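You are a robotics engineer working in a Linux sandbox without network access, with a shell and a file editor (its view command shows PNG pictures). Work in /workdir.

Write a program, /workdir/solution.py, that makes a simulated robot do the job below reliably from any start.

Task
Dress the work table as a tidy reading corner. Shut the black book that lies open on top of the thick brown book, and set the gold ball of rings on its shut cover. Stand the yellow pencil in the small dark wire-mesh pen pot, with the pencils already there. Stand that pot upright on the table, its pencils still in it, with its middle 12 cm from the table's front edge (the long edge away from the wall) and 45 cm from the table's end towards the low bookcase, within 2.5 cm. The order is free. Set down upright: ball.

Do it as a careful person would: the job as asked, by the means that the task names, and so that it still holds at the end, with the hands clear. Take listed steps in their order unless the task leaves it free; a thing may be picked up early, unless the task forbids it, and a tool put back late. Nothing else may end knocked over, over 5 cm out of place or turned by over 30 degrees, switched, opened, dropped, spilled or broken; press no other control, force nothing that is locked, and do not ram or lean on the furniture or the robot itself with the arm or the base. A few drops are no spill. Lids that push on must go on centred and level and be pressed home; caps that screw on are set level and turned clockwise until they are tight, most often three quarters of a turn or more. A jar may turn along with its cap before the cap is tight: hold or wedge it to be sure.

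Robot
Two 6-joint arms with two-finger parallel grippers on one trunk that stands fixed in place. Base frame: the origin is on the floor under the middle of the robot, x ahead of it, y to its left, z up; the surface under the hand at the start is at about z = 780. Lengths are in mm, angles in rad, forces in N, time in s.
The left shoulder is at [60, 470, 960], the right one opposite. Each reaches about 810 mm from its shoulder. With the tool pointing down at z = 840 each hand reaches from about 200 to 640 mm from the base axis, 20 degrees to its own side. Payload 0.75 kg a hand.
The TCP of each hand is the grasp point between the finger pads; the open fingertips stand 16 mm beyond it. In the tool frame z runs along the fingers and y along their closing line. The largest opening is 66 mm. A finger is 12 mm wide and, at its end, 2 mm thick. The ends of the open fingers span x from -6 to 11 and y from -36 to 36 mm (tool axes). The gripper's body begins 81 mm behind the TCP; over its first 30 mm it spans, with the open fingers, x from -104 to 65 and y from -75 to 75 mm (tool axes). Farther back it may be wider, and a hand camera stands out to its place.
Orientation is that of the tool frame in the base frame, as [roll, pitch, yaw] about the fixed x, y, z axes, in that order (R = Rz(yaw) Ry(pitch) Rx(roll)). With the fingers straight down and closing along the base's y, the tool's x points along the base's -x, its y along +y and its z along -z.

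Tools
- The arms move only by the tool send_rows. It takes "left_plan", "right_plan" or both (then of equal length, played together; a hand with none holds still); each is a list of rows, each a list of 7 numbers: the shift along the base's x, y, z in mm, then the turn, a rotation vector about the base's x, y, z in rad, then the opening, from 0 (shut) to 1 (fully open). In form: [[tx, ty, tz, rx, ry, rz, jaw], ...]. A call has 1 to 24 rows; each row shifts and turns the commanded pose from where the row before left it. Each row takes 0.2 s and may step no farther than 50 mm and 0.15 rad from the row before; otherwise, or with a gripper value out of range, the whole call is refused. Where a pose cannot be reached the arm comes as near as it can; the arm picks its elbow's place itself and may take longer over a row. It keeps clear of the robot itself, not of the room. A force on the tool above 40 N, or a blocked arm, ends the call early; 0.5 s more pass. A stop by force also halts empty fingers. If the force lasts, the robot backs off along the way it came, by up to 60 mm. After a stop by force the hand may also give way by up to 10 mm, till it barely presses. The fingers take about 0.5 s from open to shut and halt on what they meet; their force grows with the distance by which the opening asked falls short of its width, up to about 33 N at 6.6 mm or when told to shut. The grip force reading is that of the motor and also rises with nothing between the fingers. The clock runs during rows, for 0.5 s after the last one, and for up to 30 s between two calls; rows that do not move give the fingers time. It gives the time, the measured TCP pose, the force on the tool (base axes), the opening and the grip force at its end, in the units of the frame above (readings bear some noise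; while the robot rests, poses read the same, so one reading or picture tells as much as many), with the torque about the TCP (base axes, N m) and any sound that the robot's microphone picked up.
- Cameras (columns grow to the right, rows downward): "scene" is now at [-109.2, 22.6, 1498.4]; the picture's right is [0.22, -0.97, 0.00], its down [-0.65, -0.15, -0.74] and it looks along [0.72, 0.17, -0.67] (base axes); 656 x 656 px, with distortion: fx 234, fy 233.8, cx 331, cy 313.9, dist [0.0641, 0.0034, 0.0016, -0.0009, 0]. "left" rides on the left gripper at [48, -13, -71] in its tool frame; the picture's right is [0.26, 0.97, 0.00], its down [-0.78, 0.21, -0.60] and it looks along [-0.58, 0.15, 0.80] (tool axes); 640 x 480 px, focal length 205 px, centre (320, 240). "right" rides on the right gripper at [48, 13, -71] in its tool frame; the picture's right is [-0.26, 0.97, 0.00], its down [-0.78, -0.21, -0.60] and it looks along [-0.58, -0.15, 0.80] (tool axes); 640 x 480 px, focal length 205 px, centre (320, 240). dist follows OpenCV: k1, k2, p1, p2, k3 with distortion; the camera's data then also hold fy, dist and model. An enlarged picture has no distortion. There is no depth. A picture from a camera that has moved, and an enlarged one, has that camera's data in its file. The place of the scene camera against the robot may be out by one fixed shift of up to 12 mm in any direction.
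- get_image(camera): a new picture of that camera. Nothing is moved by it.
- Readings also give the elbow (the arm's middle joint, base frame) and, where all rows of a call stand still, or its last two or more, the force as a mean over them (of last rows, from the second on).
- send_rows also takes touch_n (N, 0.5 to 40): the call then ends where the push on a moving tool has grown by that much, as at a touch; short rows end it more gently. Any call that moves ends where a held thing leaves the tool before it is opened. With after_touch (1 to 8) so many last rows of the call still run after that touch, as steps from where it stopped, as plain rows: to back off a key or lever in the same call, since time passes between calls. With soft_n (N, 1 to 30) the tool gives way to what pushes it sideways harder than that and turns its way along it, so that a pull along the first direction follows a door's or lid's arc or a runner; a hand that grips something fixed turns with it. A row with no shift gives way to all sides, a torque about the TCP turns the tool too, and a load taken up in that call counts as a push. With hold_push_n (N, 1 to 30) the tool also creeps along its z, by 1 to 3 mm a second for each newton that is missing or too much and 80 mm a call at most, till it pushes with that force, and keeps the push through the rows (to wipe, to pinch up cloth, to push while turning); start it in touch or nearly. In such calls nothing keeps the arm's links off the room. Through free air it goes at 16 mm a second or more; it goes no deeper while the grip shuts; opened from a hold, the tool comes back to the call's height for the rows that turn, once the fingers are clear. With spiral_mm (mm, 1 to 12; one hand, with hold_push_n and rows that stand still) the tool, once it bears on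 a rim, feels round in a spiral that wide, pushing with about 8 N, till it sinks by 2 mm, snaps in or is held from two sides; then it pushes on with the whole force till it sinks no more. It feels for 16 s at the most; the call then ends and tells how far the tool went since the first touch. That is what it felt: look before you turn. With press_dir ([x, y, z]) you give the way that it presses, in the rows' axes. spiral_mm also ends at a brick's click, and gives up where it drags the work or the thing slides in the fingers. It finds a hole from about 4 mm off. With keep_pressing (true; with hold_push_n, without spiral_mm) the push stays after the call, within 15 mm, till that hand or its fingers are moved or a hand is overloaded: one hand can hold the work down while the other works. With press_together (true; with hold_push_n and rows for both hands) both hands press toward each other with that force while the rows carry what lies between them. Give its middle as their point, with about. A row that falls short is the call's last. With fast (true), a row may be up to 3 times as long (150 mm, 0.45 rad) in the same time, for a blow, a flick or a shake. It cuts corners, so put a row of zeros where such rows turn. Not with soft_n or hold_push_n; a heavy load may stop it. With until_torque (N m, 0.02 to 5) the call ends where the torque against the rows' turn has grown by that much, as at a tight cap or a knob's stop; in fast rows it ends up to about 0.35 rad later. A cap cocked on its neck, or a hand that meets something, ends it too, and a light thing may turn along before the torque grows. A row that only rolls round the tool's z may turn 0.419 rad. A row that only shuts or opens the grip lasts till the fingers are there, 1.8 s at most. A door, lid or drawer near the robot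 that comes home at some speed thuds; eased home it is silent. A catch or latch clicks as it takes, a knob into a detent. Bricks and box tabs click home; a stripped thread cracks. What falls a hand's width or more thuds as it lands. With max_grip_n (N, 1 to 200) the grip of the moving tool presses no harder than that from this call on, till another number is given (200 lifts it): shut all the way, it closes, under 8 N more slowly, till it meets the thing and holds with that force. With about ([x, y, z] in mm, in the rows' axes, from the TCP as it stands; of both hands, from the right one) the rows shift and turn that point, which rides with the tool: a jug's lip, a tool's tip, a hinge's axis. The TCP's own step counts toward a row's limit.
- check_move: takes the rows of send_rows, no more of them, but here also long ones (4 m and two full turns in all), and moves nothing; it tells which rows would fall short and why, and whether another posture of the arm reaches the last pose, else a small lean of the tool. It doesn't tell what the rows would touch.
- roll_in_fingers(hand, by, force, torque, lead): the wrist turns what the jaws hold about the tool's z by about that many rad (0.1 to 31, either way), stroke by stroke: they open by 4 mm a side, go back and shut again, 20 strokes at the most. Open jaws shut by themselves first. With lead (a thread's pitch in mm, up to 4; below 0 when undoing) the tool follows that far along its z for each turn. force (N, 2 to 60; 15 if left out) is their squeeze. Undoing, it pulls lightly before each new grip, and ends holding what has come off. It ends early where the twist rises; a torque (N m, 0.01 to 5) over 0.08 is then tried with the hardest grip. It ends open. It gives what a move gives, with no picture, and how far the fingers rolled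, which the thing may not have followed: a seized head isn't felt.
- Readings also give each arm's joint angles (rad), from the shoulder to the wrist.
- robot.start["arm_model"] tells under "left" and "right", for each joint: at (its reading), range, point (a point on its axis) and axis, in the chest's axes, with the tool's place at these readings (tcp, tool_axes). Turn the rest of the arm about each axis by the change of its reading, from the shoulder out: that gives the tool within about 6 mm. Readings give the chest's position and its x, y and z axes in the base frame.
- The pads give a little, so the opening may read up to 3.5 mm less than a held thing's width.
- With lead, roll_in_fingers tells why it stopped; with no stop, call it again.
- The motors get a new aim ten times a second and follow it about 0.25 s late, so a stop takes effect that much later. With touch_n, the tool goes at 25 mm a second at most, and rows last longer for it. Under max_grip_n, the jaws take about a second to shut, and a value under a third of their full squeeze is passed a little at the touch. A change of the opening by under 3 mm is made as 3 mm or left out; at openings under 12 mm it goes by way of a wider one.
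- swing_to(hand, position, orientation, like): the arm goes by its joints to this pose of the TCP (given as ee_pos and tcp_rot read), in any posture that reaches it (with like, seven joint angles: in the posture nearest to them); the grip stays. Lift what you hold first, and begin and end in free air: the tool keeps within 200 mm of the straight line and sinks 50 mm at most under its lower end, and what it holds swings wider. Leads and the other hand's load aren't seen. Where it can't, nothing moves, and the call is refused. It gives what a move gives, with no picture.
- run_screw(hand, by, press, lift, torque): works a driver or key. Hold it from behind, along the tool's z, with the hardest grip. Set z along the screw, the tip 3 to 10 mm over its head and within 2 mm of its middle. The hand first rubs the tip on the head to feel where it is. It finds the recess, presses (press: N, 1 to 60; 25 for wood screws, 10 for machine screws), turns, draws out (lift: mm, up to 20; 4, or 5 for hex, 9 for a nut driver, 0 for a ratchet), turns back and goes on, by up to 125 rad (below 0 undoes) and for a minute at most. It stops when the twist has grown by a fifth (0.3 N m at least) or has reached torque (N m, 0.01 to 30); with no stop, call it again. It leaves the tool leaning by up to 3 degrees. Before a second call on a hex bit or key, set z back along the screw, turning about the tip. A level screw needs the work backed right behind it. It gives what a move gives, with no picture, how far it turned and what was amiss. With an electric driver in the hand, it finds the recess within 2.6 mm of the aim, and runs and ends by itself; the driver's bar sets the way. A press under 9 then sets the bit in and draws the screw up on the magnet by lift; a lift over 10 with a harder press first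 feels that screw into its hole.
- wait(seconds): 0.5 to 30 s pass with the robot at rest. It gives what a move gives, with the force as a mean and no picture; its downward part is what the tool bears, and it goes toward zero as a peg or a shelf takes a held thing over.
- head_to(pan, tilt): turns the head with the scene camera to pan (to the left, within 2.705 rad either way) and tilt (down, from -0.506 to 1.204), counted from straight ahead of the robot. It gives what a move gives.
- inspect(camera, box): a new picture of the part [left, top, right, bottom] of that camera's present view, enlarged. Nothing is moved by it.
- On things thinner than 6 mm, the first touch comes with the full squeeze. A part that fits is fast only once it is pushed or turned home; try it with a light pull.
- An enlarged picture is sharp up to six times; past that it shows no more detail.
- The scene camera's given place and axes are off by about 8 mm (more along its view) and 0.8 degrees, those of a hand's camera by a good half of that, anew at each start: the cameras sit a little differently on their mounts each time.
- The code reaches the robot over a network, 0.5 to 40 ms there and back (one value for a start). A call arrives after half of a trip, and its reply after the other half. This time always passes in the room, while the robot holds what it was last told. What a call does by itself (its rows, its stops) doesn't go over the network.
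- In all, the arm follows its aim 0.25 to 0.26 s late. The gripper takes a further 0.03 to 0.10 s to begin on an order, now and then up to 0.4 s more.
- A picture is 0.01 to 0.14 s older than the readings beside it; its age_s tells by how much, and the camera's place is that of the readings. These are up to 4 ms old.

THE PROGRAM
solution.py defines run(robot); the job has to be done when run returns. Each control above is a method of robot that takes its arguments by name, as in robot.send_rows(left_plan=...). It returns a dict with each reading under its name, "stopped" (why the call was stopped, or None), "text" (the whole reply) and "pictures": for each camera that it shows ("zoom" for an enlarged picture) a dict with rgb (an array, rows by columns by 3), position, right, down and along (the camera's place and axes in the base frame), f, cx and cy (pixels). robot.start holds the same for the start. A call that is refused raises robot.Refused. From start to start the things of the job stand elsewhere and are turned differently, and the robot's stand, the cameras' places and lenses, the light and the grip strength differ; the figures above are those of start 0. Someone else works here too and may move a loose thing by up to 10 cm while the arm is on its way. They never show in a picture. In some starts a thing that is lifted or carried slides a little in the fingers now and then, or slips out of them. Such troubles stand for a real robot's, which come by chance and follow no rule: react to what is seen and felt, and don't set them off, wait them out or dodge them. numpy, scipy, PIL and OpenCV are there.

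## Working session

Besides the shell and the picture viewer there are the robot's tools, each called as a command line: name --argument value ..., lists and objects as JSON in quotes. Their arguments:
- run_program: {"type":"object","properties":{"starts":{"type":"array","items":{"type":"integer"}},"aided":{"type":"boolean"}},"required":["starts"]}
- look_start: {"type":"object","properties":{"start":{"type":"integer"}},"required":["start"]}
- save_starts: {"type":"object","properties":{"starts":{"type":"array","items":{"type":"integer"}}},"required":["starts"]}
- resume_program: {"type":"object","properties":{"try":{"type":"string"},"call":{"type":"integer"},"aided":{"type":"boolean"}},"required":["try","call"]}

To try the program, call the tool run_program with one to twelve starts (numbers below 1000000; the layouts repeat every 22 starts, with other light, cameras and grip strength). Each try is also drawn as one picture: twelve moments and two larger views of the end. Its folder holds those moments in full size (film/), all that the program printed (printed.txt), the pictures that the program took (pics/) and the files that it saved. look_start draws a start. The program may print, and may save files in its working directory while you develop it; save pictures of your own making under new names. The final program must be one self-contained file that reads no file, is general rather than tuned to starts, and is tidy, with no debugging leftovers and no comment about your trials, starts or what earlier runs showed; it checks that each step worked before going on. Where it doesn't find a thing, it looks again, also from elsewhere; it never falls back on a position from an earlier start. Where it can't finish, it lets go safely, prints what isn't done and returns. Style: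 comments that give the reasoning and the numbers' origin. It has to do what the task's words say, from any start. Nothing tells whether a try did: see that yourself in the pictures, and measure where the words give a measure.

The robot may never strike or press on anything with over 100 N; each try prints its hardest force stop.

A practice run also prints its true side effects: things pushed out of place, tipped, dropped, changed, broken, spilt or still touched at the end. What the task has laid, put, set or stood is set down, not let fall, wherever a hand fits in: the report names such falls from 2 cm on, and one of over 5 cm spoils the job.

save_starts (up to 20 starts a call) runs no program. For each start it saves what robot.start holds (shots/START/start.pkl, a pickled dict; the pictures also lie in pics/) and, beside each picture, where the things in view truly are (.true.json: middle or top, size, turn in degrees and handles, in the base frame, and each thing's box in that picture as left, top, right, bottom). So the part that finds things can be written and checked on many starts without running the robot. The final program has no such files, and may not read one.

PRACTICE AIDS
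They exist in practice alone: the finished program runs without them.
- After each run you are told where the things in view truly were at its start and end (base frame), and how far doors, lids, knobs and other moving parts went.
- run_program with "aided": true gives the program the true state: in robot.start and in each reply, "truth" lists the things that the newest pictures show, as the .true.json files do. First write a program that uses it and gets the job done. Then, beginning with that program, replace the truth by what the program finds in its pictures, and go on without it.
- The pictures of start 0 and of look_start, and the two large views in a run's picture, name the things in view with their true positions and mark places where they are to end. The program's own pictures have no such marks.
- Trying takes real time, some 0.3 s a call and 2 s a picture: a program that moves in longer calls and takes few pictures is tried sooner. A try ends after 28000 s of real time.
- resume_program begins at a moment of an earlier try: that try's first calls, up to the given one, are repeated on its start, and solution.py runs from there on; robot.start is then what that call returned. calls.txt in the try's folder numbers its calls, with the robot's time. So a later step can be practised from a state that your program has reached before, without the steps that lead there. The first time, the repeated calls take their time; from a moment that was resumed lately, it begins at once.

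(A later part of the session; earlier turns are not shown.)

```bash
cd /workdir && for s in 27 31 38 30; do echo == $s; cut -c1-170 runs/015_start$s/dev.txt | head -52; done
```

```text
== 27
51 survey pot [206.5 -97. ] pencil [538.5 277.4 784. ] book [416.7 -83.3] [  0.4 169.8] ball [ 279.  -218.   828.5]
51 plan_pot left [2.88, 0.2, -1.0, 0.0] 0.1
63 pot_near [ 0.4 -0.6  0. ] 0.38
64 grip 2.2
73 touch_down [ 0.7 -0.2  0.1] 0.4
84 survey pot [-2.7 -1.8] pencil [538.2 277.9 784. ] book [416.4 -83.3] [  0.3 169.6] ball [ 279.  -218.   828.5]
84 plan_cover right [-1.0, 1.0, 65.0, 0.5, -0.6, 0.0] 1.5
104 settle short [ 1.3  0.8 -0. ]
116 survey pot [-2.7 -1.8] pencil [538.1 277.8 784. ] book [419.4 -74.3] [0.3 0. ] ball [ 279.  -219.   828.5]
116 plan_pencil left [-1.0, 128.0, 0.55, -0.0] 0.8
125 refit_pencil [0.  1.2 0. ] 0.48
130 touch_down [ 1.3 -1.2  1. ] 0.7
133 touch_down [ 1.4 -0.3  0.9] 0.4
134 grip 5.9
134 plan_standing left [-2.36, 4.0] 1.3
142 refit_pencil [-0.3  1.4 -5. ] 0.71
142 plan_standing left [0.0, 4.0] 0.7
160 standing_pencil 0.69
161 survey pot [-2.2 -0.7] pencil [309.7 240.2 864.1] book [419.4 -74.3] [0.3 0. ] ball [ 279.  -219.   828.5]
167 find_ball 2 [ 279.  -218.1  831.7] tilt 17.3 share 0.84
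167 plan_ball right [1.0, 4.71, -0.2, 1.0, 0.0] 2.2
177 fit_ball [-0.3 -1.5 -1.7] [0.1 0.1 0.1] 0.75
180 fit_ball [-0.1  0.8  0.7] [-0.  -0.1 -0. ] 0.73
182 grip 9.0
191 fit_ball [-0.6  0.7  1.6] [ 0.4 -0.2  0.4] 0.50
191 find_ball 2 [481.  -77.4 900.7] tilt 160.6 share 0.34
197 touch_down [3.3 3.8 0.9] 1.8
208 standing_pencil 0.68
209 survey pot [-2.2 -0.7] pencil [309.7 240.2 864.1] book [419.4 -74.3] [0.3 0. ] ball [ 283.  -215.   828.5]
215 find_ball 2 [ 282.6 -214.9  829.4] tilt 18.5 share 0.84
215 plan_ball right [1.0, 4.71, -0.2, 1.0, 0.0] 2.3
225 fit_ball [ 0.4 -1.  -0.1] [ 0.1 -0.   0. ] 0.77
228 fit_ball [0.  0.7 0.3] [ 0. -0. -0.] 0.74
230 grip 9.0
239 fit_ball [0.5 1.2 0.5] [0.4 0.1 0. ] 0.45
239 find_ball 2 [480.5 -77.1 895.9] tilt 153.5 share 0.33
245 touch_down [ 0.3  1.9 -0.1] 0.7
256 standing_pencil 0.69
257 survey pot [-2.2 -0.7] pencil [309.7 240.2 864.1] book [419.4 -74.3] [0.3 0. ] ball [ 284.  -216.   828.5]
263 find_ball 2 [ 283.4 -215.8  829.2] tilt 20.8 share 0.86
263 plan_ball right [1.0, 4.71, -0.2, 1.0, 0.0] 2.4
273 fit_ball [ 0.9 -0.6  0.3] [ 0.2 -0.  -0. ] 0.79
278 fit_ball [-0.1  0.7  0.7] [-0.  0. -0.] 0.79
281 grip 9.0
290 fit_ball [-0.1  1.8  2. ] [ 0.6 -0.4  0.2] 0.47
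290 find_ball 2 [479.1 -73.8 900.2] tilt 146.7 share 0.39
296 touch_down [-0.7  0.1 -1.6] 0.4
307 standing_pencil 0.69
308 survey pot [-2.2 -0.7] pencil [309.7 240.2 864.1] book [419.4 -74.3] [0.3 0. ] ball [ 287.  -214.   828.5]
314 find_ball 2 [ 285.8 -214.3  829.2] tilt 21.4 share 0.87
314 plan_ball right [1.0, 4.71, -0.2, 1.0, 0.0] 2.4
324 fit_ball [ 0.8 -0.6  0.5] [ 0.1 -0.1 -0.1] 0.81
== 31
51 survey pot [206.6 -99.9] pencil [568.7 205.7 784. ] book [ 445.6 -104.6] [359.9 167.3] ball [ 320.  -240.   828.5]
51 plan_pot left [1.57, -0.4, -1.0, 0.0] 0.5
65 pot_near [-0.2  0.2  0. ] 0.37
66 grip 5.0
75 touch_down [ 0.2  0.5 -0.3] 0.5
87 survey pot [-2.1 -2.2] pencil [569.5 205.6 784. ] book [ 445.5 -104.6] [359.9 167.3] ball [ 320.  -240.   828.5]
87 plan_cover right [-1.0, 1.0, 50.0, 0.5, -0.6, 0.0] 2.0
100 settle short [ 0.6 -1.5  1.1]
121 survey pot [-2.3 -2. ] pencil [569.1 205.9 784. ] book [445.5 -95.6] [358.4   0. ] ball [ 317.  -239.   828.5]
121 plan_pencil left [1.0, 128.0, 0.35, -0.0] 2.5
129 refit_pencil [ 1.9 -0.   0. ] 0.77
133 touch_down [1.9 0.5 0.2] 0.3
136 touch_down [2.3 0.8 0.1] 0.5
137 grip 6.0
137 plan_standing left [2.09, 4.0] 1.3
144 refit_pencil [ 0.1  0.4 -2.5] 0.79
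144 plan_standing left [0.0, 4.0] 0.7
158 standing_pencil 0.63
158 survey pot [-2.3 -1.3] pencil [351.  167.4 862.1] book [445.5 -95.6] [358.4   0. ] ball [ 317.  -239.   828.5]
164 find_ball 2 [ 316.5 -239.1  830.2] tilt 13.3 share 0.77
164 plan_ball right [1.0, 4.71, 0.0, 1.0, 0.8] 2.3
173 fit_ball [ 0.3 -1.1 -0.8] [ 0.2 -0.1  0. ] 0.51
173 find_ball 2 [ 314.8 -240.9  832.7] tilt 73.0 share 0.29
183 standing_pencil 0.63
183 survey pot [-2.3 -1.3] pencil [351.  167.4 862.1] book [445.5 -95.6] [358.4   0. ] ball [ 317.  -239.   828.5]
189 find_ball 2 [ 316.4 -239.   830.5] tilt 13.3 share 0.79
189 plan_ball right [1.0, 4.71, 0.0, 1.0, 0.8] 2.3
198 fit_ball [-0.1 -0.8  1.7] [0.1 0.  0. ] 0.50
198 find_ball 2 [ 312.8 -240.5  835.2] tilt 93.9 share 0.31
208 standing_pencil 0.63
208 survey pot [-2.3 -1.3] pencil [351.  167.4 862.1] book [445.5 -95.6] [358.4   0. ] ball [ 317.  -239.   828.5]
214 find_ball 2 [ 316.4 -239.   830.5] tilt 13.3 share 0.78
214 plan_ball right [1.0, 4.71, 0.0, 1.0, 0.8] 2.3
223 fit_ball [ 1.1 -1.5 -2.1] [0.1 0.  0.1] 0.52
223 find_ball 2 [ 312.8 -239.9  833.6] tilt 64.7 share 0.25
233 standing_pencil 0.63
233 survey pot [-2.3 -1.3] pencil [351.  167.4 862.1] book [445.5 -95.6] [358.4   0. ] ball [ 317.  -239.   828.5]
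239 find_ball 2 [ 316.4 -239.   830.5] tilt 13.2 share 0.79
239 plan_ball right [1.0, 4.71, 0.0, 1.0, 0.8] 2.3
248 fit_ball [ 1.1 -2.  -1.8] [ 0.2 -0.1  0. ] 0.52
248 find_ball 2 [ 313.5 -238.1  832.4] tilt 135.9 share 0.43
258 standing_pencil 0.64
258 survey pot [-2.3 -1.3] pencil [351.  167.4 862.1] book [445.5 -95.6] [358.4   0. ] ball [ 317.  -239.   828.5]
264 find_ball 2 [ 316.4 -239.   830.5] tilt 13.3 share 0.78
264 plan_ball right [1.0, 4.71, 0.0, 1.0, 0.8] 2.3
273 fit_ball [ 0.7 -1.4 -1.5] [ 0.1  0.1 -0. ] 0.50
273 find_ball 2 [ 312.  -238.3  833.2] tilt 104.5 share 0.29
283 standing_pencil 0.64
283 survey pot [-2.3 -1.3] pencil [351.  167.4 862.1] book [445.5 -95.6] [358.4   0. ] ball [ 317.  -239.   828.5]
289 find_ball 2 [ 316.4 -238.9  830.8] tilt 13.2 share 0.78
289 plan_ball right [1.0, 4.71, 0.0, 1.0, 0.8] 2.3
298 fit_ball [ 0.7 -1.8 -1.8] [ 0.2 -0.1 -0. ] 0.49
== 38
51 survey pot [208.1 -95.7] pencil [580.7 211.7 784. ] book [ 451.8 -134.1] [  1.1 163.6] ball [317.  -77.  828.5]
51 plan_pot left [1.31, -0.4, -1.0, 0.0] 1.2
66 pot_near [0.2 0.  0. ] 0.47
67 grip 4.8
76 touch_down [-0.4  0.5  1.4] 0.5
89 survey pot [-3.4 -1.2] pencil [580.3 210.6 784. ] book [ 451.7 -134. ] [  1.1 163.6] ball [317.  -77.  828.5]
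89 plan_cover right [-1.0, 1.0, 80.0, 0.5, 0.0, 0.0] 0.0
117 survey pot [-3.4 -1.2] pencil [580.3 210.3 784. ] book [ 451.7 -134. ] [1.1 0. ] ball [318.  -77.  828.5]
117 plan_pencil left [-1.0, 128.0, 0.45, -0.0] 1.4
126 refit_pencil [-5.6 -4.5  0. ] 0.52
132 settle short [-0.6  1.8  0.4]
135 touch_down [-0.9 -1.4  0.9] 0.5
139 touch_down [-0.  -1.1  0.1] 0.2
140 grip 6.0
140 plan_standing left [-2.62, 4.0] 1.4
148 refit_pencil [0.  0.1 1. ] 0.87
148 plan_standing left [0.0, 4.0] 0.7
156 settle short [ 0.8 -1.6 -0.3]
168 standing_pencil 0.63
169 survey pot [-3.4 -1. ] pencil [352.1 181.1 856.4] book [ 451.7 -134. ] [1.1 0. ] ball [318.  -77.  828.5]
175 find_ball 2 [317.2 -78.2 832.5] tilt 0.3 share 0.78
175 plan_ball right [1.0, 4.71, 0.0, 1.0, -1.2] 2.8
184 fit_ball [ 0.1  1.2 -2. ] [-0.1  0.   0. ] 0.78
189 fit_ball [-0.6  0.1  0.2] [-0. -0.  0.] 0.78
191 grip 9.0
200 fit_ball [0.5 0.4 0.1] [0.2 0.8 0.5] 0.78
205 fit_ball [-0.1 -0.1  0.2] [-0.1  0.2 -0.1] 0.79
211 touch_down [-1.5  0.6  0.5] 0.3
223 standing_pencil 0.61
230 find_ball 2 [ 503.4 -131.   896.3] tilt 83.2 share 0.49
234 find_ball 3 [ 513.6 -130.6  886.4] tilt 0.4 share 0.83
234 survey pot [-3.4 -0.8] pencil [411.  210.4 784. ] book [ 448.7 -133. ] [0.4 0. ] ball [ 513.  -131.   887.5]
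234 plan_pencil left [-1.0, 138.0, 0.55, -0.0] 0.9
243 refit_pencil [-7.6 -0.9  0. ] -0.00
257 standing_pencil 0.61
264 find_ball 2 [ 512.3 -132.3  897.5] tilt 37.2 share 0.49
268 find_ball 3 [ 513.6 -130.6  886.3] tilt 0.4 share 0.81
268 survey pot [-3.4 -0.8] pencil [353.6 187.  859.7] book [ 448.7 -133. ] [0.4 0. ] ball [ 513.  -131.   887.5]
== 30
51 survey pot [205.9 -98.7] pencil [598.8 176.7 784. ] book [ 457.7 -147.4] [359.9 185. ] ball [ 348.  -304.   828.5]
51 plan_pot left [1.57, -0.6, -1.0, 0.0] 1.4
65 pot_near [4.9 1.9 0. ] 0.34
66 grip 7.0
76 touch_down [ 1.8 -0.6  2. ] 0.5
88 survey pot [-4.3 -4.1] pencil [598.5 176.9 784. ] book [ 457.7 -147.4] [359.9 185. ] ball [ 348.  -304.   828.5]
88 plan_cover left [1.0, -1.0, 65.0, 0.5, -0.6, 0.0] 3.5
108 settle short [-1.5  0.6  0.4]
120 survey pot [-4.3 -4.1] pencil [600.9 176.7 784. ] book [ 464.7 -162.4] [362.1   0. ] ball [ 348.  -304.   828.5]
120 plan_pencil left [1.0, 128.0, 0.55, -0.0] 0.6
128 refit_pencil [1.1 0.9 0. ] 0.76
133 touch_down [ 2.5 -4.3  0.9] 1.3
136 touch_down [ 0.5 -1.3  0.4] 0.6
137 grip 6.2
137 plan_standing left [1.57, 4.0] 1.2
144 refit_pencil [-0.1 -2.4  4.9] 0.90
144 plan_standing left [0.0, 4.0] 0.7
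160 standing_pencil 0.42
160 survey pot [-4.5 -4.1] pencil [348.8 135.6 860.3] book [ 464.7 -161.4] [362.1   0. ] ball [ 348.  -304.   828.5]
166 find_ball 2 [ 347.2 -303.6  830.1] tilt 0.3 share 0.83
166 plan_ball right [1.0, 4.71, 0.0, 1.0, 0.0] 1.5
176 fit_ball [ 0.3 -0.3 -0.3] [ 0.2 -0.  -0.1] 0.77
179 fit_ball [-0.4  0.7  0.5] [ 0.1 -0.1  0. ] 0.75
181 grip 9.0
190 fit_ball [ 0.7  1.1 -0.3] [-0.1 -0.7 -0. ] 0.83
197 fit_ball [ 0.5 -0.1  0.2] [ 0.1 -0.1  0. ] 0.82
202 touch_down [-0.2  0.7 -0.7] 0.1
214 standing_pencil 0.44
220 find_ball 2 [ 527.6 -157.3  883.2] tilt 62.0 share 0.40
224 find_ball 3 [ 529.8 -156.8  881.2] tilt 147.9 share 0.43
228 find_ball 4 [ 527.5 -156.7  886.3] tilt 0.4 share 0.82
228 survey pot [-4.5 -3.9] pencil [348.8 135.7 860.3] book [ 461.7 -161.4] [361.4   0. ] ball [ 526.  -157.   887.5]
```

```bash
cd /workdir && ls && wc -l src/* && ls runs | tail -20 && cat dev/lib.py
```

```text
dev
dev.txt
mk
pics
runs
shots
solution.py
src
start0
  244 src/10_geometry.py
  184 src/20_table.py
  352 src/30_arm.py
  379 src/40_things.py
  195 src/45_ball.py
  242 src/50_plans.py
  388 src/60_job.py
 1984 total
009_start0
010_start12
010_start16
010_start19
010_start2
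010_start3
010_start5
011_start0
012_start0
013_start12
013_start2
013_start3
014_start14
014_start19
014_start3
014_start5
015_start27
015_start30
015_start31
015_start38
import glob,pickle,time,sys
for _f in sorted(glob.glob('/workdir/src/*.py')): exec(compile(open(_f).read(),_f,'exec'))
np.set_printoptions(precision=1,suppress=True,linewidth=190)
def load(d): return pickle.load(open(f'/workdir/runs/{d}/log.pkl','rb'))
def show(im,name='a'): cv2.imwrite(f'/workdir/pics/{name}.png',np.ascontiguousarray(im[...,::-1]) if im.ndim==3 else im)
def unplain(x):
    if isinstance(x,dict) and 'VIEW' in x:
        v=View.__new__(View); v.__dict__.update(x); v.free=np.ones(v.rgb.shape[:2],np.float32); return v
    return {k:unplain(v) for k,v in x.items()} if isinstance(x,dict) else [unplain(v) for v in x] if isinstance(x,list) else x
def data(s): return unplain(pickle.load(open(sorted(glob.glob(f'/workdir/runs/*_start{s}/data.pkl'))[-1],'rb')))
def have(): return sorted({int(p.split('start')[1].split('/')[0]) for p in glob.glob('/workdir/runs/*/data.pkl')})
def grid(ims,n,w=None):
    h=ims[0].shape[0] if w is None else int(ims[0].shape[0]*w/ims[0].shape[1]); w=w or ims[0].shape[1]
    ims=[cv2.resize(i,(w,h),interpolation=cv2.INTER_AREA) for i in ims]; ims+=[ims[0]*0]*(-len(ims)%n)
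    return np.vstack([np.hstack(ims[i:i+n]) for i in range(0,len(ims),n)])
def dots(v,P,col=(255,0,0),im=None,r=1):
    im=v.rgb.copy() if im is None else im
    for u in v.project(np.asarray(P,float).reshape(-1,3)):
        if abs(u).max()<5000: cv2.circle(im,(int(round(u[0])),int(round(u[1]))),r,col,-1)
    return im
import json
def truth(s):
    T={}
    for t in json.load(open(f'/workdir/shots/{s}/pics/000_scene.true.json'))['things']:
        if t['name']!='pencil' or t['tilt']<20: T[t['name']]=t
    return T
class Fake:
    def __init__(s,n): s.start=pickle.load(open(f'/workdir/shots/{n}/start.pkl','rb'))
def world(s):
    T=truth(s); r=Fake(s); arms=[Arm(r,'left'),Arm(r,'right')]
    c=T['cover of marsh and meadowsweet']; book=Book([*c['pivot'][:2],azimuth(np.array(T['book']['centre'])-c['pivot']),np.radians(c['now'])])
    f=np.array(T['pen pot']['centre'])*[1,1,0]+780*UP
    pot=Pot(f,np.array([leaning(f,np.array(x)) for x in ([1.25,-1.7],[1.85,-1.92])]))
    goal=f+[-209,100,0]
    p=T['pencil']; pencil=Pencil(np.array(p['centre']),heading(np.radians(p['yaw'])))
    return arms,book,pot,pencil,np.array(T['ring ball ornament']['centre']),goal
def pics(d,a,b,n=5,w=320,name='a'):
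    L=load(d); ims=[]
    for i,(c,k,r) in enumerate(L):
        if c in('get_image','inspect') and a<=i<b:
            im=cv2.resize(list(r['pictures'].values())[0]['rgb'],(w,w*3//4),interpolation=cv2.INTER_AREA); cv2.putText(im,str(i),(3,16),0,.6,(255,0,0),2); ims.append(im)
    show(grid(ims,n),name)
def calls(d,a,b):
    for i,(c,k,r) in enumerate(load(d)):
        if a<=i<b:
            if c=='send_rows':
                s='left' if 'left_plan' in k else 'right'; P=np.array(k[s+'_plan'])
                print(i,s[0],len(P),P[:,:3].sum(0),'->',np.array(r[s+'_ee_pos']),'F',np.array(r[s+'_force']).round(),'w',r[s+'_gripper_width'],r['stopped'] or '')
            elif c!='note': print(i,c,k.get('camera',''))
class End(Exception): pass
class Replay:
    class Refused(Exception): pass
    def __init__(s,d): s.L=[x for x in load(d) if x[0]!='note']; s.start=s.L[0][2]; s.i=0
    def __getattr__(s,n):
        def f(**k):
            s.i+=1
            if s.i>=len(s.L) or s.L[s.i][0]!=n: raise End(f'{s.i} {n}')
            return s.L[s.i][2]
        return f
def woody(d):
    "gives the views of a data set their wood tones"
    vs=[]
    def walk(x):
        if isinstance(x,View): vs.append(x)
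        elif isinstance(x,dict): [walk(v) for v in x.values()]
        elif isinstance(x,list): [walk(v) for v in x]
    walk(d); return vs
def sightings(d,stop=10**9):
    "(call, side, view with its told pose) of every whole hand picture"
    return [(i,k['camera'],r) for i,(c,k,r) in enumerate(load(d)) if c=='get_image' and k['camera']!='scene' and i<stop]
class Stub:
    "gives one logged reply for any call"
    class Refused(Exception): pass
    def __init__(s,r): s.r=r
    def __getattr__(s,n): return lambda **k: s.r
def calibrated(d):
    r=Replay(d); j=Job(r); j.calibrate(); return r,j
def walk_log(d,stop=10**9):
    "yields (index, kind, view, job) for each picture after the calibration; hand views have been sighted"
    r,j=calibrated(d); L=r.L; sweep=[]; arms={a.side:a for a in j.arms}
    boxes=[k['box'] for c,k,_ in L if c=='inspect' and k['camera']=='scene'][:3]
    for i in range(r.i+1,min(len(L),stop)):
        c,k,rep=L[i]
        if c=='send_rows':
            for a in j.arms: a.read(rep)
        elif c=='inspect' and k['camera']=='scene':
            v=j.head.posed(View(rep['pictures']['zoom']))
            if k['box'][2]-k['box'][0]>150 and abs(np.array(boxes)-k['box']).max(1).min()<15:
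                sweep.append(v)
                if len(sweep)==3: j.sweep=sweep; j.table=GrainMap(sweep); sweep=[]; yield i,'sweep',j.sweep,j
            else: yield i,'head',v,j
        elif c=='inspect':
            a=arms[k['camera']]; v=View(rep['pictures']['zoom']); yield i,'zoom',a.put_camera(v,a.posture_of(v),a.error),j
        elif c=='get_image':
            a=arms[k['camera']]; a.robot=Stub(dict(L[i-1][2],pictures=rep['pictures'],stopped=None)); p=a.pose
            try: out=a.sight(j.table); a.jump=a.pose[0]-p[0]; a.out=out; j.last=a; yield i,'hand',out[0],j
            except Failed: yield i,'lost',None,j
def views(d):
    g,out=pickle.load(open(f'/workdir/runs/{d}/views.pkl','rb')); return g,[(i,k,unplain(v)) for i,k,v in out]
```

```bash
cd /workdir && cat src/60_job.py
```

```text
# ---------------------------------------------------------------- the job

ABOVE_ALL = 975.0  # 25 over the highest thing in the way, a pencil in the pot
FROM_FRONT, FROM_END = 120.0, 450.0  # where the pot is to stand


def raised(pose, height):
    return pose[0] + height * UP, pose[1]


def backed(pose, distance):
    return pose[0] - distance * pose[1][:, 2], pose[1]


class Job:
    def __init__(self, robot):
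        self.robot = robot
        self.arms = [Arm(robot, side) for side in ("left", "right")]
        self.away = set(self.arms)  # the arms that aren't parked
        self.head = self.sweep = self.table = self.goal = None
        self.book = self.last_book = self.pot = self.pencil = self.ball = self.ball_middle = None
        self.steps = {"stand the pot in its place": (self.pot_placed, self.move_pot),
                      "shut the black book": (self.book_shut, self.shut_book),
                      "stand the yellow pencil in the pot": (self.pencil_stood, self.stand_pencil),
                      "set the ball on the book": (self.ball_set, self.set_ball)}
        self.undone = list(self.steps)

    # ---- getting about

    def swing(self, arm, pose, pace=30.0):
        self.away.add(arm)
        arm.swing(pose, pace)

    def park(self, arm):
        """Out of the head's view of the things, and tilted to see the table's front edge."""
        if arm in self.away:
            arm.follow([self.overhead(arm, arm.pose)])
            arm.swing((np.array([290.0, np.sign(arm.chain.shoulder[1]) * 500, 1100]), turn([0, 0.3, 0]) @ TOOL_DOWN))
            self.away.remove(arm)

    def look_out(self, arm):
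        """Brings a hand high over its half of the things."""
        self.swing(arm, (np.array([400.0, np.sign(arm.chain.shoulder[1]) * 250 - 50, 1060]), TOOL_DOWN))

    def overhead(self, arm, pose):
        """A pose lifted till the whole hand is above all things, and drawn in as far as the reach asks."""
        place, axes = pose
        lowest = place[2] + (hand_points(WIDEST) @ axes.T)[:, 2].min()
        inward = unit((arm.chain.shoulder - place) * [1, 1, 0])
        places = place + max(ABOVE_ALL - lowest, 0) * UP + np.outer(np.arange(0, 200, 10), inward)
        slack = arm.posture(places, np.tile(axes, (len(places), 1, 1)))[1]
        return places[np.argmax(slack > 0.05)], axes

    def sight(self, arm):
        """Where too little wood is in view, a sighting from a posture near by still holds."""
        try:
            arm.sight(self.table)
        except Failed:
            if abs(arm.q - arm.q_sighted).max() > 0.6:
                raise

    def go_to(self, arm, pose):
        """Comes down on a pose from above. A large move spoils the arm's calibration, so it
        sights the table before it goes down, and again when it is there."""
        self.swing(arm, self.overhead(arm, pose))
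        self.sight(arm)
        arm.follow([pose])
        self.sight(arm)

    def recover(self):
        """After a failure: each hand takes back what it holds, lets go, draws back and parks."""
        for arm in [arm for arm in self.arms if arm in self.away]:
            if arm.holds:
                with suppress(Failed):
                    arm.take_back()
            with suppress(Failed):
                arm.open_to(max(arm.opening, BALL_OPENING))
                if arm.pose[0][2] < ABOVE_ALL:
                    arm.follow([backed(arm.pose, 40)], 8)
            with suppress(Failed):
                self.park(arm)

    # ---- looking

    def from_around(self, arm, look):
        """Gives look() from where the hand is, or else from one of some places near by."""
        place, axes = arm.pose
        for shift in ([-30, 90, 20], [40, -90, 40], [-50, 0, 70]):
            with suppress(Failed):
                return look()
            self.swing(arm, (place + shift, axes))
        return look()

    def draw_map(self):
        for arm in self.arms:
            self.park(arm)
        self.sweep = self.head.sweep()
        self.table = GrainMap(self.sweep)

    def calibrate(self):
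        """Makes the cameras, the fingers and the map agree, and finds where the pot belongs."""
        self.head = Head(self.robot)
        self.draw_map()
        sightings = []
        for arm in self.arms:
            self.look_out(arm)
            self.from_around(arm, arm.find_fingers)
            arm.feel_play()
            sightings.append(self.from_around(arm, lambda: arm.sight(self.table)))
            self.park(arm)
            with suppress(Failed):
                sightings.append(arm.sight(self.table))
        self.head.level(sightings)
        # The book is the largest thing of known size, and so gives the map its scale.
        with suppress(Failed):
            guesses = guess_open_book([self.head.posed(view) for view in self.sweep])
            self.head.rescale(fit_open_book(self.head.zoom(guesses[0].hinge, 210), guesses)[1])
        self.table = GrainMap([self.head.posed(view) for view in self.sweep])
        for arm in self.arms:
            arm.forget()
            self.from_around(arm, lambda: arm.sight(self.table))
        # The low bookcase stands on the left, and the left hand parks over that corner.
        left = self.arms[0]
        corner, to_wall, to_end = self.from_around(left, lambda: find_corner(left.sight(self.table)[0]))
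        self.goal = corner + FROM_FRONT * to_wall - FROM_END * to_end

    def seek(self, find, *known):
        """Gives find(views, zoom, *known) for the head, or else for a hand that looks down from
        high up; None if the thing is not to be seen."""
        with suppress(Failed):
            return find(self.sweep, self.head.zoom, *known)
        for arm in self.arms:
            self.look_out(arm)
            arm.open_to(WIDEST)
            try:
                return find([arm.sight(self.table)[0]], arm.zoom, *known)
            except Failed:
                continue
            finally:
                self.park(arm)
        return None

    def survey(self):
        """Finds all things afresh, and what is still to do."""
        self.draw_map()
        self.book = self.seek(find_book, self.last_book)
        self.last_book = self.book or self.last_book
        self.ball, self.ball_middle = None, self.seek(self.spot_ball)
        self.pot = self.seek(find_pot)
        self.pencil = self.pot and self.seek(find_pencil, self.pot)
        if self.pencil_stood():
            self.pot.pencils = np.concatenate([self.pot.pencils, [self.pencil.ends]])
        self.undone = [name for name, (done, _) in self.steps.items() if not done()]

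    def spot_ball(self, views, _):
        """Roughly where the ball is, on the shut book or else on the table."""
        if self.book_shut():
            with suppress(Failed):
                middle = spot_ball(views, Book.TOP + Ball.STANDS)
                if self.book.distance(middle - (Ball.STANDS + 1) * UP) < 2:
                    return middle
        return spot_ball(views, TABLE_Z + Ball.STANDS)

    def look_at_ball(self):
        """The ball's whole pose, from the head and the nearer hand; views are added till it is sure."""
        middle = self.ball_middle
        arm = min(self.arms, key=lambda arm: norm(arm.chain.shoulder - middle))
        views, bearing = [self.head.zoom(middle, 70)], azimuth(middle - arm.chain.shoulder)
        arm.open_to(WIDEST)
        for swerve in (-0.6, 0.6, 0.0):
            pose = middle + 147 * UP - 20 * heading(bearing + swerve), yaw(bearing + swerve) @ TOOL_DOWN
            self.swing(arm, self.overhead(arm, pose))
            self.sight(arm)
            views.append(arm.zoom(middle, 68))
            ball, _, share = find_ball(views, middle)
            if share > 0.68:
                return ball
        raise Failed("the ball's rings can't be made out")

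    def refit_ball(self, arm, ball):
        """The ball as the hand sees it from near by; the head's view adds the depth."""
        views = [arm.zoom(ball.middle, 62), self.head.zoom(ball.middle, 70)]
        place, axes = arm.pose
        for view in views:
            for finger in finger_points(arm.width, [0, 60]):
                view.hide(place + finger @ axes.T)
        found, shifts, share = fit_ball(views, ball, np.zeros((2, 3)), (4, 2.5, 1.5, 1.0))
        if share < 0.65:
            found, shifts, share = max((found, shifts, share), find_ball(views, ball.middle), key=lambda fit: fit[2])
        if share < 0.55:
            raise Failed("the ball is not where it should be")
        return Ball(found.middle + shifts[0], found.axes, found.swivels)

    def distances(self, *but):
        """The distance functions of the things that a hand has to keep clear of."""
        found = [thing.distance for thing in (self.book, self.pot) if thing and thing not in but]
        if self.ball_middle is not None and self.ball not in but:
            found.append(lambda points: norm(points - self.ball_middle) - 50)
        return found

    # ---- the steps, each with the test that it is done

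    def pot_placed(self):
        # Half of the 25 allowed; the rest is for the errors of the map and the table's corner.
        return self.pot is not None and norm(self.pot.foot - self.goal) < 12

    def expect_pot(self, foot, within, otherwise):
        value, found = pot_near(self.head.zoom(foot + 70 * UP, 120), foot)
        if value < 0.15 or norm(found - foot) > within:
            raise Failed(otherwise)

    def move_pot(self):
        if self.pot is None:
            raise Failed("the pen pot is not to be found")
        if self.pencil and not self.pencil.stands and line_distance(self.goal, *self.pencil.ends) < 50:
            raise Failed("the yellow pencil lies where the pot belongs")
        plan = plan_pot(self.arms, self.pot, self.goal, self.distances(self.pot))
        arm, (above, hold, lifted, over, down, off) = plan.arm, plan.poses
        arm.open_to(POT_OPENING)
        self.go_to(arm, above)
        shift = spot_pot([arm.zoom(self.pot.foot + 50 * UP, 110)]) - self.pot.foot
        if norm(shift) > 8:
            raise Failed("the pot is no longer where it was")
        hold, lifted = (hold[0] + shift, hold[1]), (lifted[0] + shift, lifted[1])
        arm.follow([raised(hold, 32)], 10)
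        arm.settle(raised(hold, 32), 3.0, 4)
        arm.follow([hold], 8)
        arm.settle(hold, 2.5, 3)
        self.expect_pot(self.pot.foot, 8, "the pot is no longer where it was")
        arm.grip()
        arm.follow([lifted], 6)
        arm.settle(lifted, 4.0, 3)
        arm.follow([over], 12)
        self.sight(arm)
        arm.follow([raised(down, 8)], 5)
        arm.settle(raised(down, 8), 3.0, 3)
        arm.touch_down(down)
        arm.open_to(POT_OPENING)
        arm.follow([off], 8)

    def book_shut(self):
        return self.book is not None and self.book.angle == 0

    def shut_book(self):
        if self.book is None:
            raise Failed("the black book is not to be found")
        plan = plan_cover(self.arms, self.book, self.distances(self.book))
        arm, poses = plan.arm, plan.poses
        arm.open_to(FORK_ENTRY)
        self.go_to(arm, poses[0])
        arm.follow(poses[1:2], 10)
        arm.settle(poses[1], 2.0, 5)
        view, (place, axes) = self.head.zoom(self.book.hinge, 210), arm.pose
        view.hide(place + hand_points(FORK_ENTRY) @ axes.T)
        if norm(fit_open_book(view, [self.book])[0].cover_corners() - self.book.cover_corners()).max() > 8:
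            raise Failed("the cover is no longer where it was")
        arm.follow(poses[2:3], 8)
        arm.open_to(FORK_OPENING)
        arm.follow(poses[3:10], 14)
        self.sight(arm)
        arm.follow(poses[10:12], 8)
        arm.settle(poses[11], 2.5, 2)
        arm.follow(poses[12:13], 5)
        arm.follow(poses[13:], 10)

    def pencil_stood(self):
        return self.pencil is not None and self.pencil.stands

    def stand_pencil(self):
        if self.pencil is None:
            raise Failed("the yellow pencil or the pot is not to be found")
        arm = min(self.arms, key=lambda arm: norm(arm.chain.shoulder - self.pot.foot))
        plan = plan_pencil(arm, self.pencil, self.table, self.distances())
        arm.open_to(PENCIL_OPENING)
        self.go_to(arm, plan.poses[0])
        view = arm.zoom(self.pencil.middle, 110)
        pencil, score = refit_pencil(view, self.pencil, plan.poses[1][0], UP, [4, 10, 0.1])
        if score < 0.2:
            raise Failed("the pencil is no longer where it was")
        across = np.cross(UP, pencil.direction)
        shift = across * ((pencil.middle - plan.poses[1][0]) @ across)
        wide, narrow, drawn = [(place + shift, axes) for place, axes in plan.poses[1:]]
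        arm.follow([raised(wide, 12)], 10)
        arm.settle(raised(wide, 12), 2.0, 5)
        arm.touch_down(wide)
        # A hand that is rolled stands on one finger, and gets lower as that one is drawn in.
        arm.open_to(PENCIL_NARROW)
        arm.touch_down(narrow)
        arm.grip()
        pencil, held = Pencil(pencil.middle, plan.x[0] * pencil.direction), arm.pose
        over = plan_standing(arm, pencil, self.pot, self.distances(self.pot)).poses[0]
        arm.follow([drawn], 5)
        arm.follow([raised(drawn, 50), self.overhead(arm, drawn)], 12)
        arm.swing(raised(over, 45), 20)
        self.sight(arm)
        # The fingers hide its lower end from the hand's camera, so the head looks.
        pencil, held = pencil.moved(held, arm.pose), arm.pose
        pencil, score = refit_pencil(self.head.zoom(pencil.middle, 130), pencil, held[0], held[1][:, 1], [30, 8, 0.5])
        if score < 0.15 or not arm.holds:
            raise Failed("the pencil is not in the fingers")
        over, inside, back = plan_standing(arm, pencil, self.pot, self.distances(self.pot)).poses
        arm.follow([over], 10)
        self.sight(arm)
        arm.settle(over, 1.5, 5)
        arm.follow([inside], 6)
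        arm.open_to(PENCIL_OPENING)
        arm.follow([back], 8)

    def ball_set(self):
        """Upright, and on the cover with 2 cm to spare."""
        if not self.book_shut() or self.ball_middle is None or self.ball_middle[2] < Book.TOP:
            return False
        with suppress(Failed):
            self.ball = self.ball or self.look_at_ball()
            off = abs((self.ball.middle - self.book.middle) @ np.transpose([self.book.out, self.book.side]))
            return self.ball.tilt < np.radians(6) and off[0] < 45 and off[1] < 85
        return False

    def set_ball(self):
        if self.ball_middle is None:
            raise Failed("the ball is not to be found")
        ball = self.ball = self.ball or self.look_at_ball()
        plan = plan_ball(self.arms, ball, self.book.middle, self.distances(ball))
        arm, (before, hold, *way, over, down) = plan.arm, plan.poses
        for other in set(self.arms) - {arm}:
            self.park(other)
        arm.open_to(BALL_OPENING)
        self.go_to(arm, before)
        # The fingers clear the band by only 5 a side; the second look is from just short of it.
        for pace in (8, 3):
            found = self.refit_ball(arm, ball)
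            spin = found.axes @ ball.axes.T
            hold, ball = (found.middle + spin @ (hold[0] - ball.middle), spin @ hold[1]), found
            if norm(backed(hold, 14)[0] - arm.pose[0]) > 3:
                arm.follow([backed(hold, 14)], pace)
            arm.settle(backed(hold, 14), 1.2)
        arm.follow([hold], 3)
        arm.settle(hold, 1.5, 3)
        arm.grip()
        held = arm.pose
        arm.follow(way, 10)
        self.sight(arm)
        arm.follow([raised(over, 5)], 10)
        # The ball tips over from a tilt of 5 degrees, so how it hangs is measured twice.
        for height in (14, 6):
            self.sight(arm)
            ball, held = self.refit_ball(arm, ball.moved(held, arm.pose)), arm.pose
            spin = shortest_turn(ball.up, UP)
            down = self.book.middle + Ball.STANDS * UP + spin @ (held[0] - ball.middle), spin @ held[1]
            arm.follow([raised(down, height)], 4)
            arm.settle(raised(down, height), 1.5, 5)
        arm.touch_down(down)
        # Barely open, the fingers steady it while it rocks.
        arm.open_to(14.0)
        arm.open_to(BALL_OPENING)
        arm.follow([backed(arm.pose, 45)], 5)

    def work(self):
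        """Does what a fresh look shows to be undone, till nothing is or the tries are used up."""
        tries = dict.fromkeys(self.steps, 0)
        self.calibrate()
        while True:
            self.survey()
            # Each step gets two tries in a row and six in all: another may clear the way for it.
            ready = [name for name in self.undone
                     if tries[name] < 6 and (self.steps[name][1] != self.set_ball or self.book_shut())]
            if not ready:
                return
            name = min(ready, key=lambda name: tries[name] // 2)
            tries[name] += 1
            try:
                self.steps[name][1]()
            except (Failed, self.robot.Refused) as failure:
                print(f"Trying to {name}: {failure}.")
                self.recover()


def run(robot):
    job = Job(robot)
    try:
        job.work()
    except (Failed, robot.Refused) as failure:
        print(f"Giving up: {failure}.")
    finally:
        job.recover()
    print("Not done: " + "; ".join(job.undone) + "." if job.undone else "The reading corner is dressed.")
```

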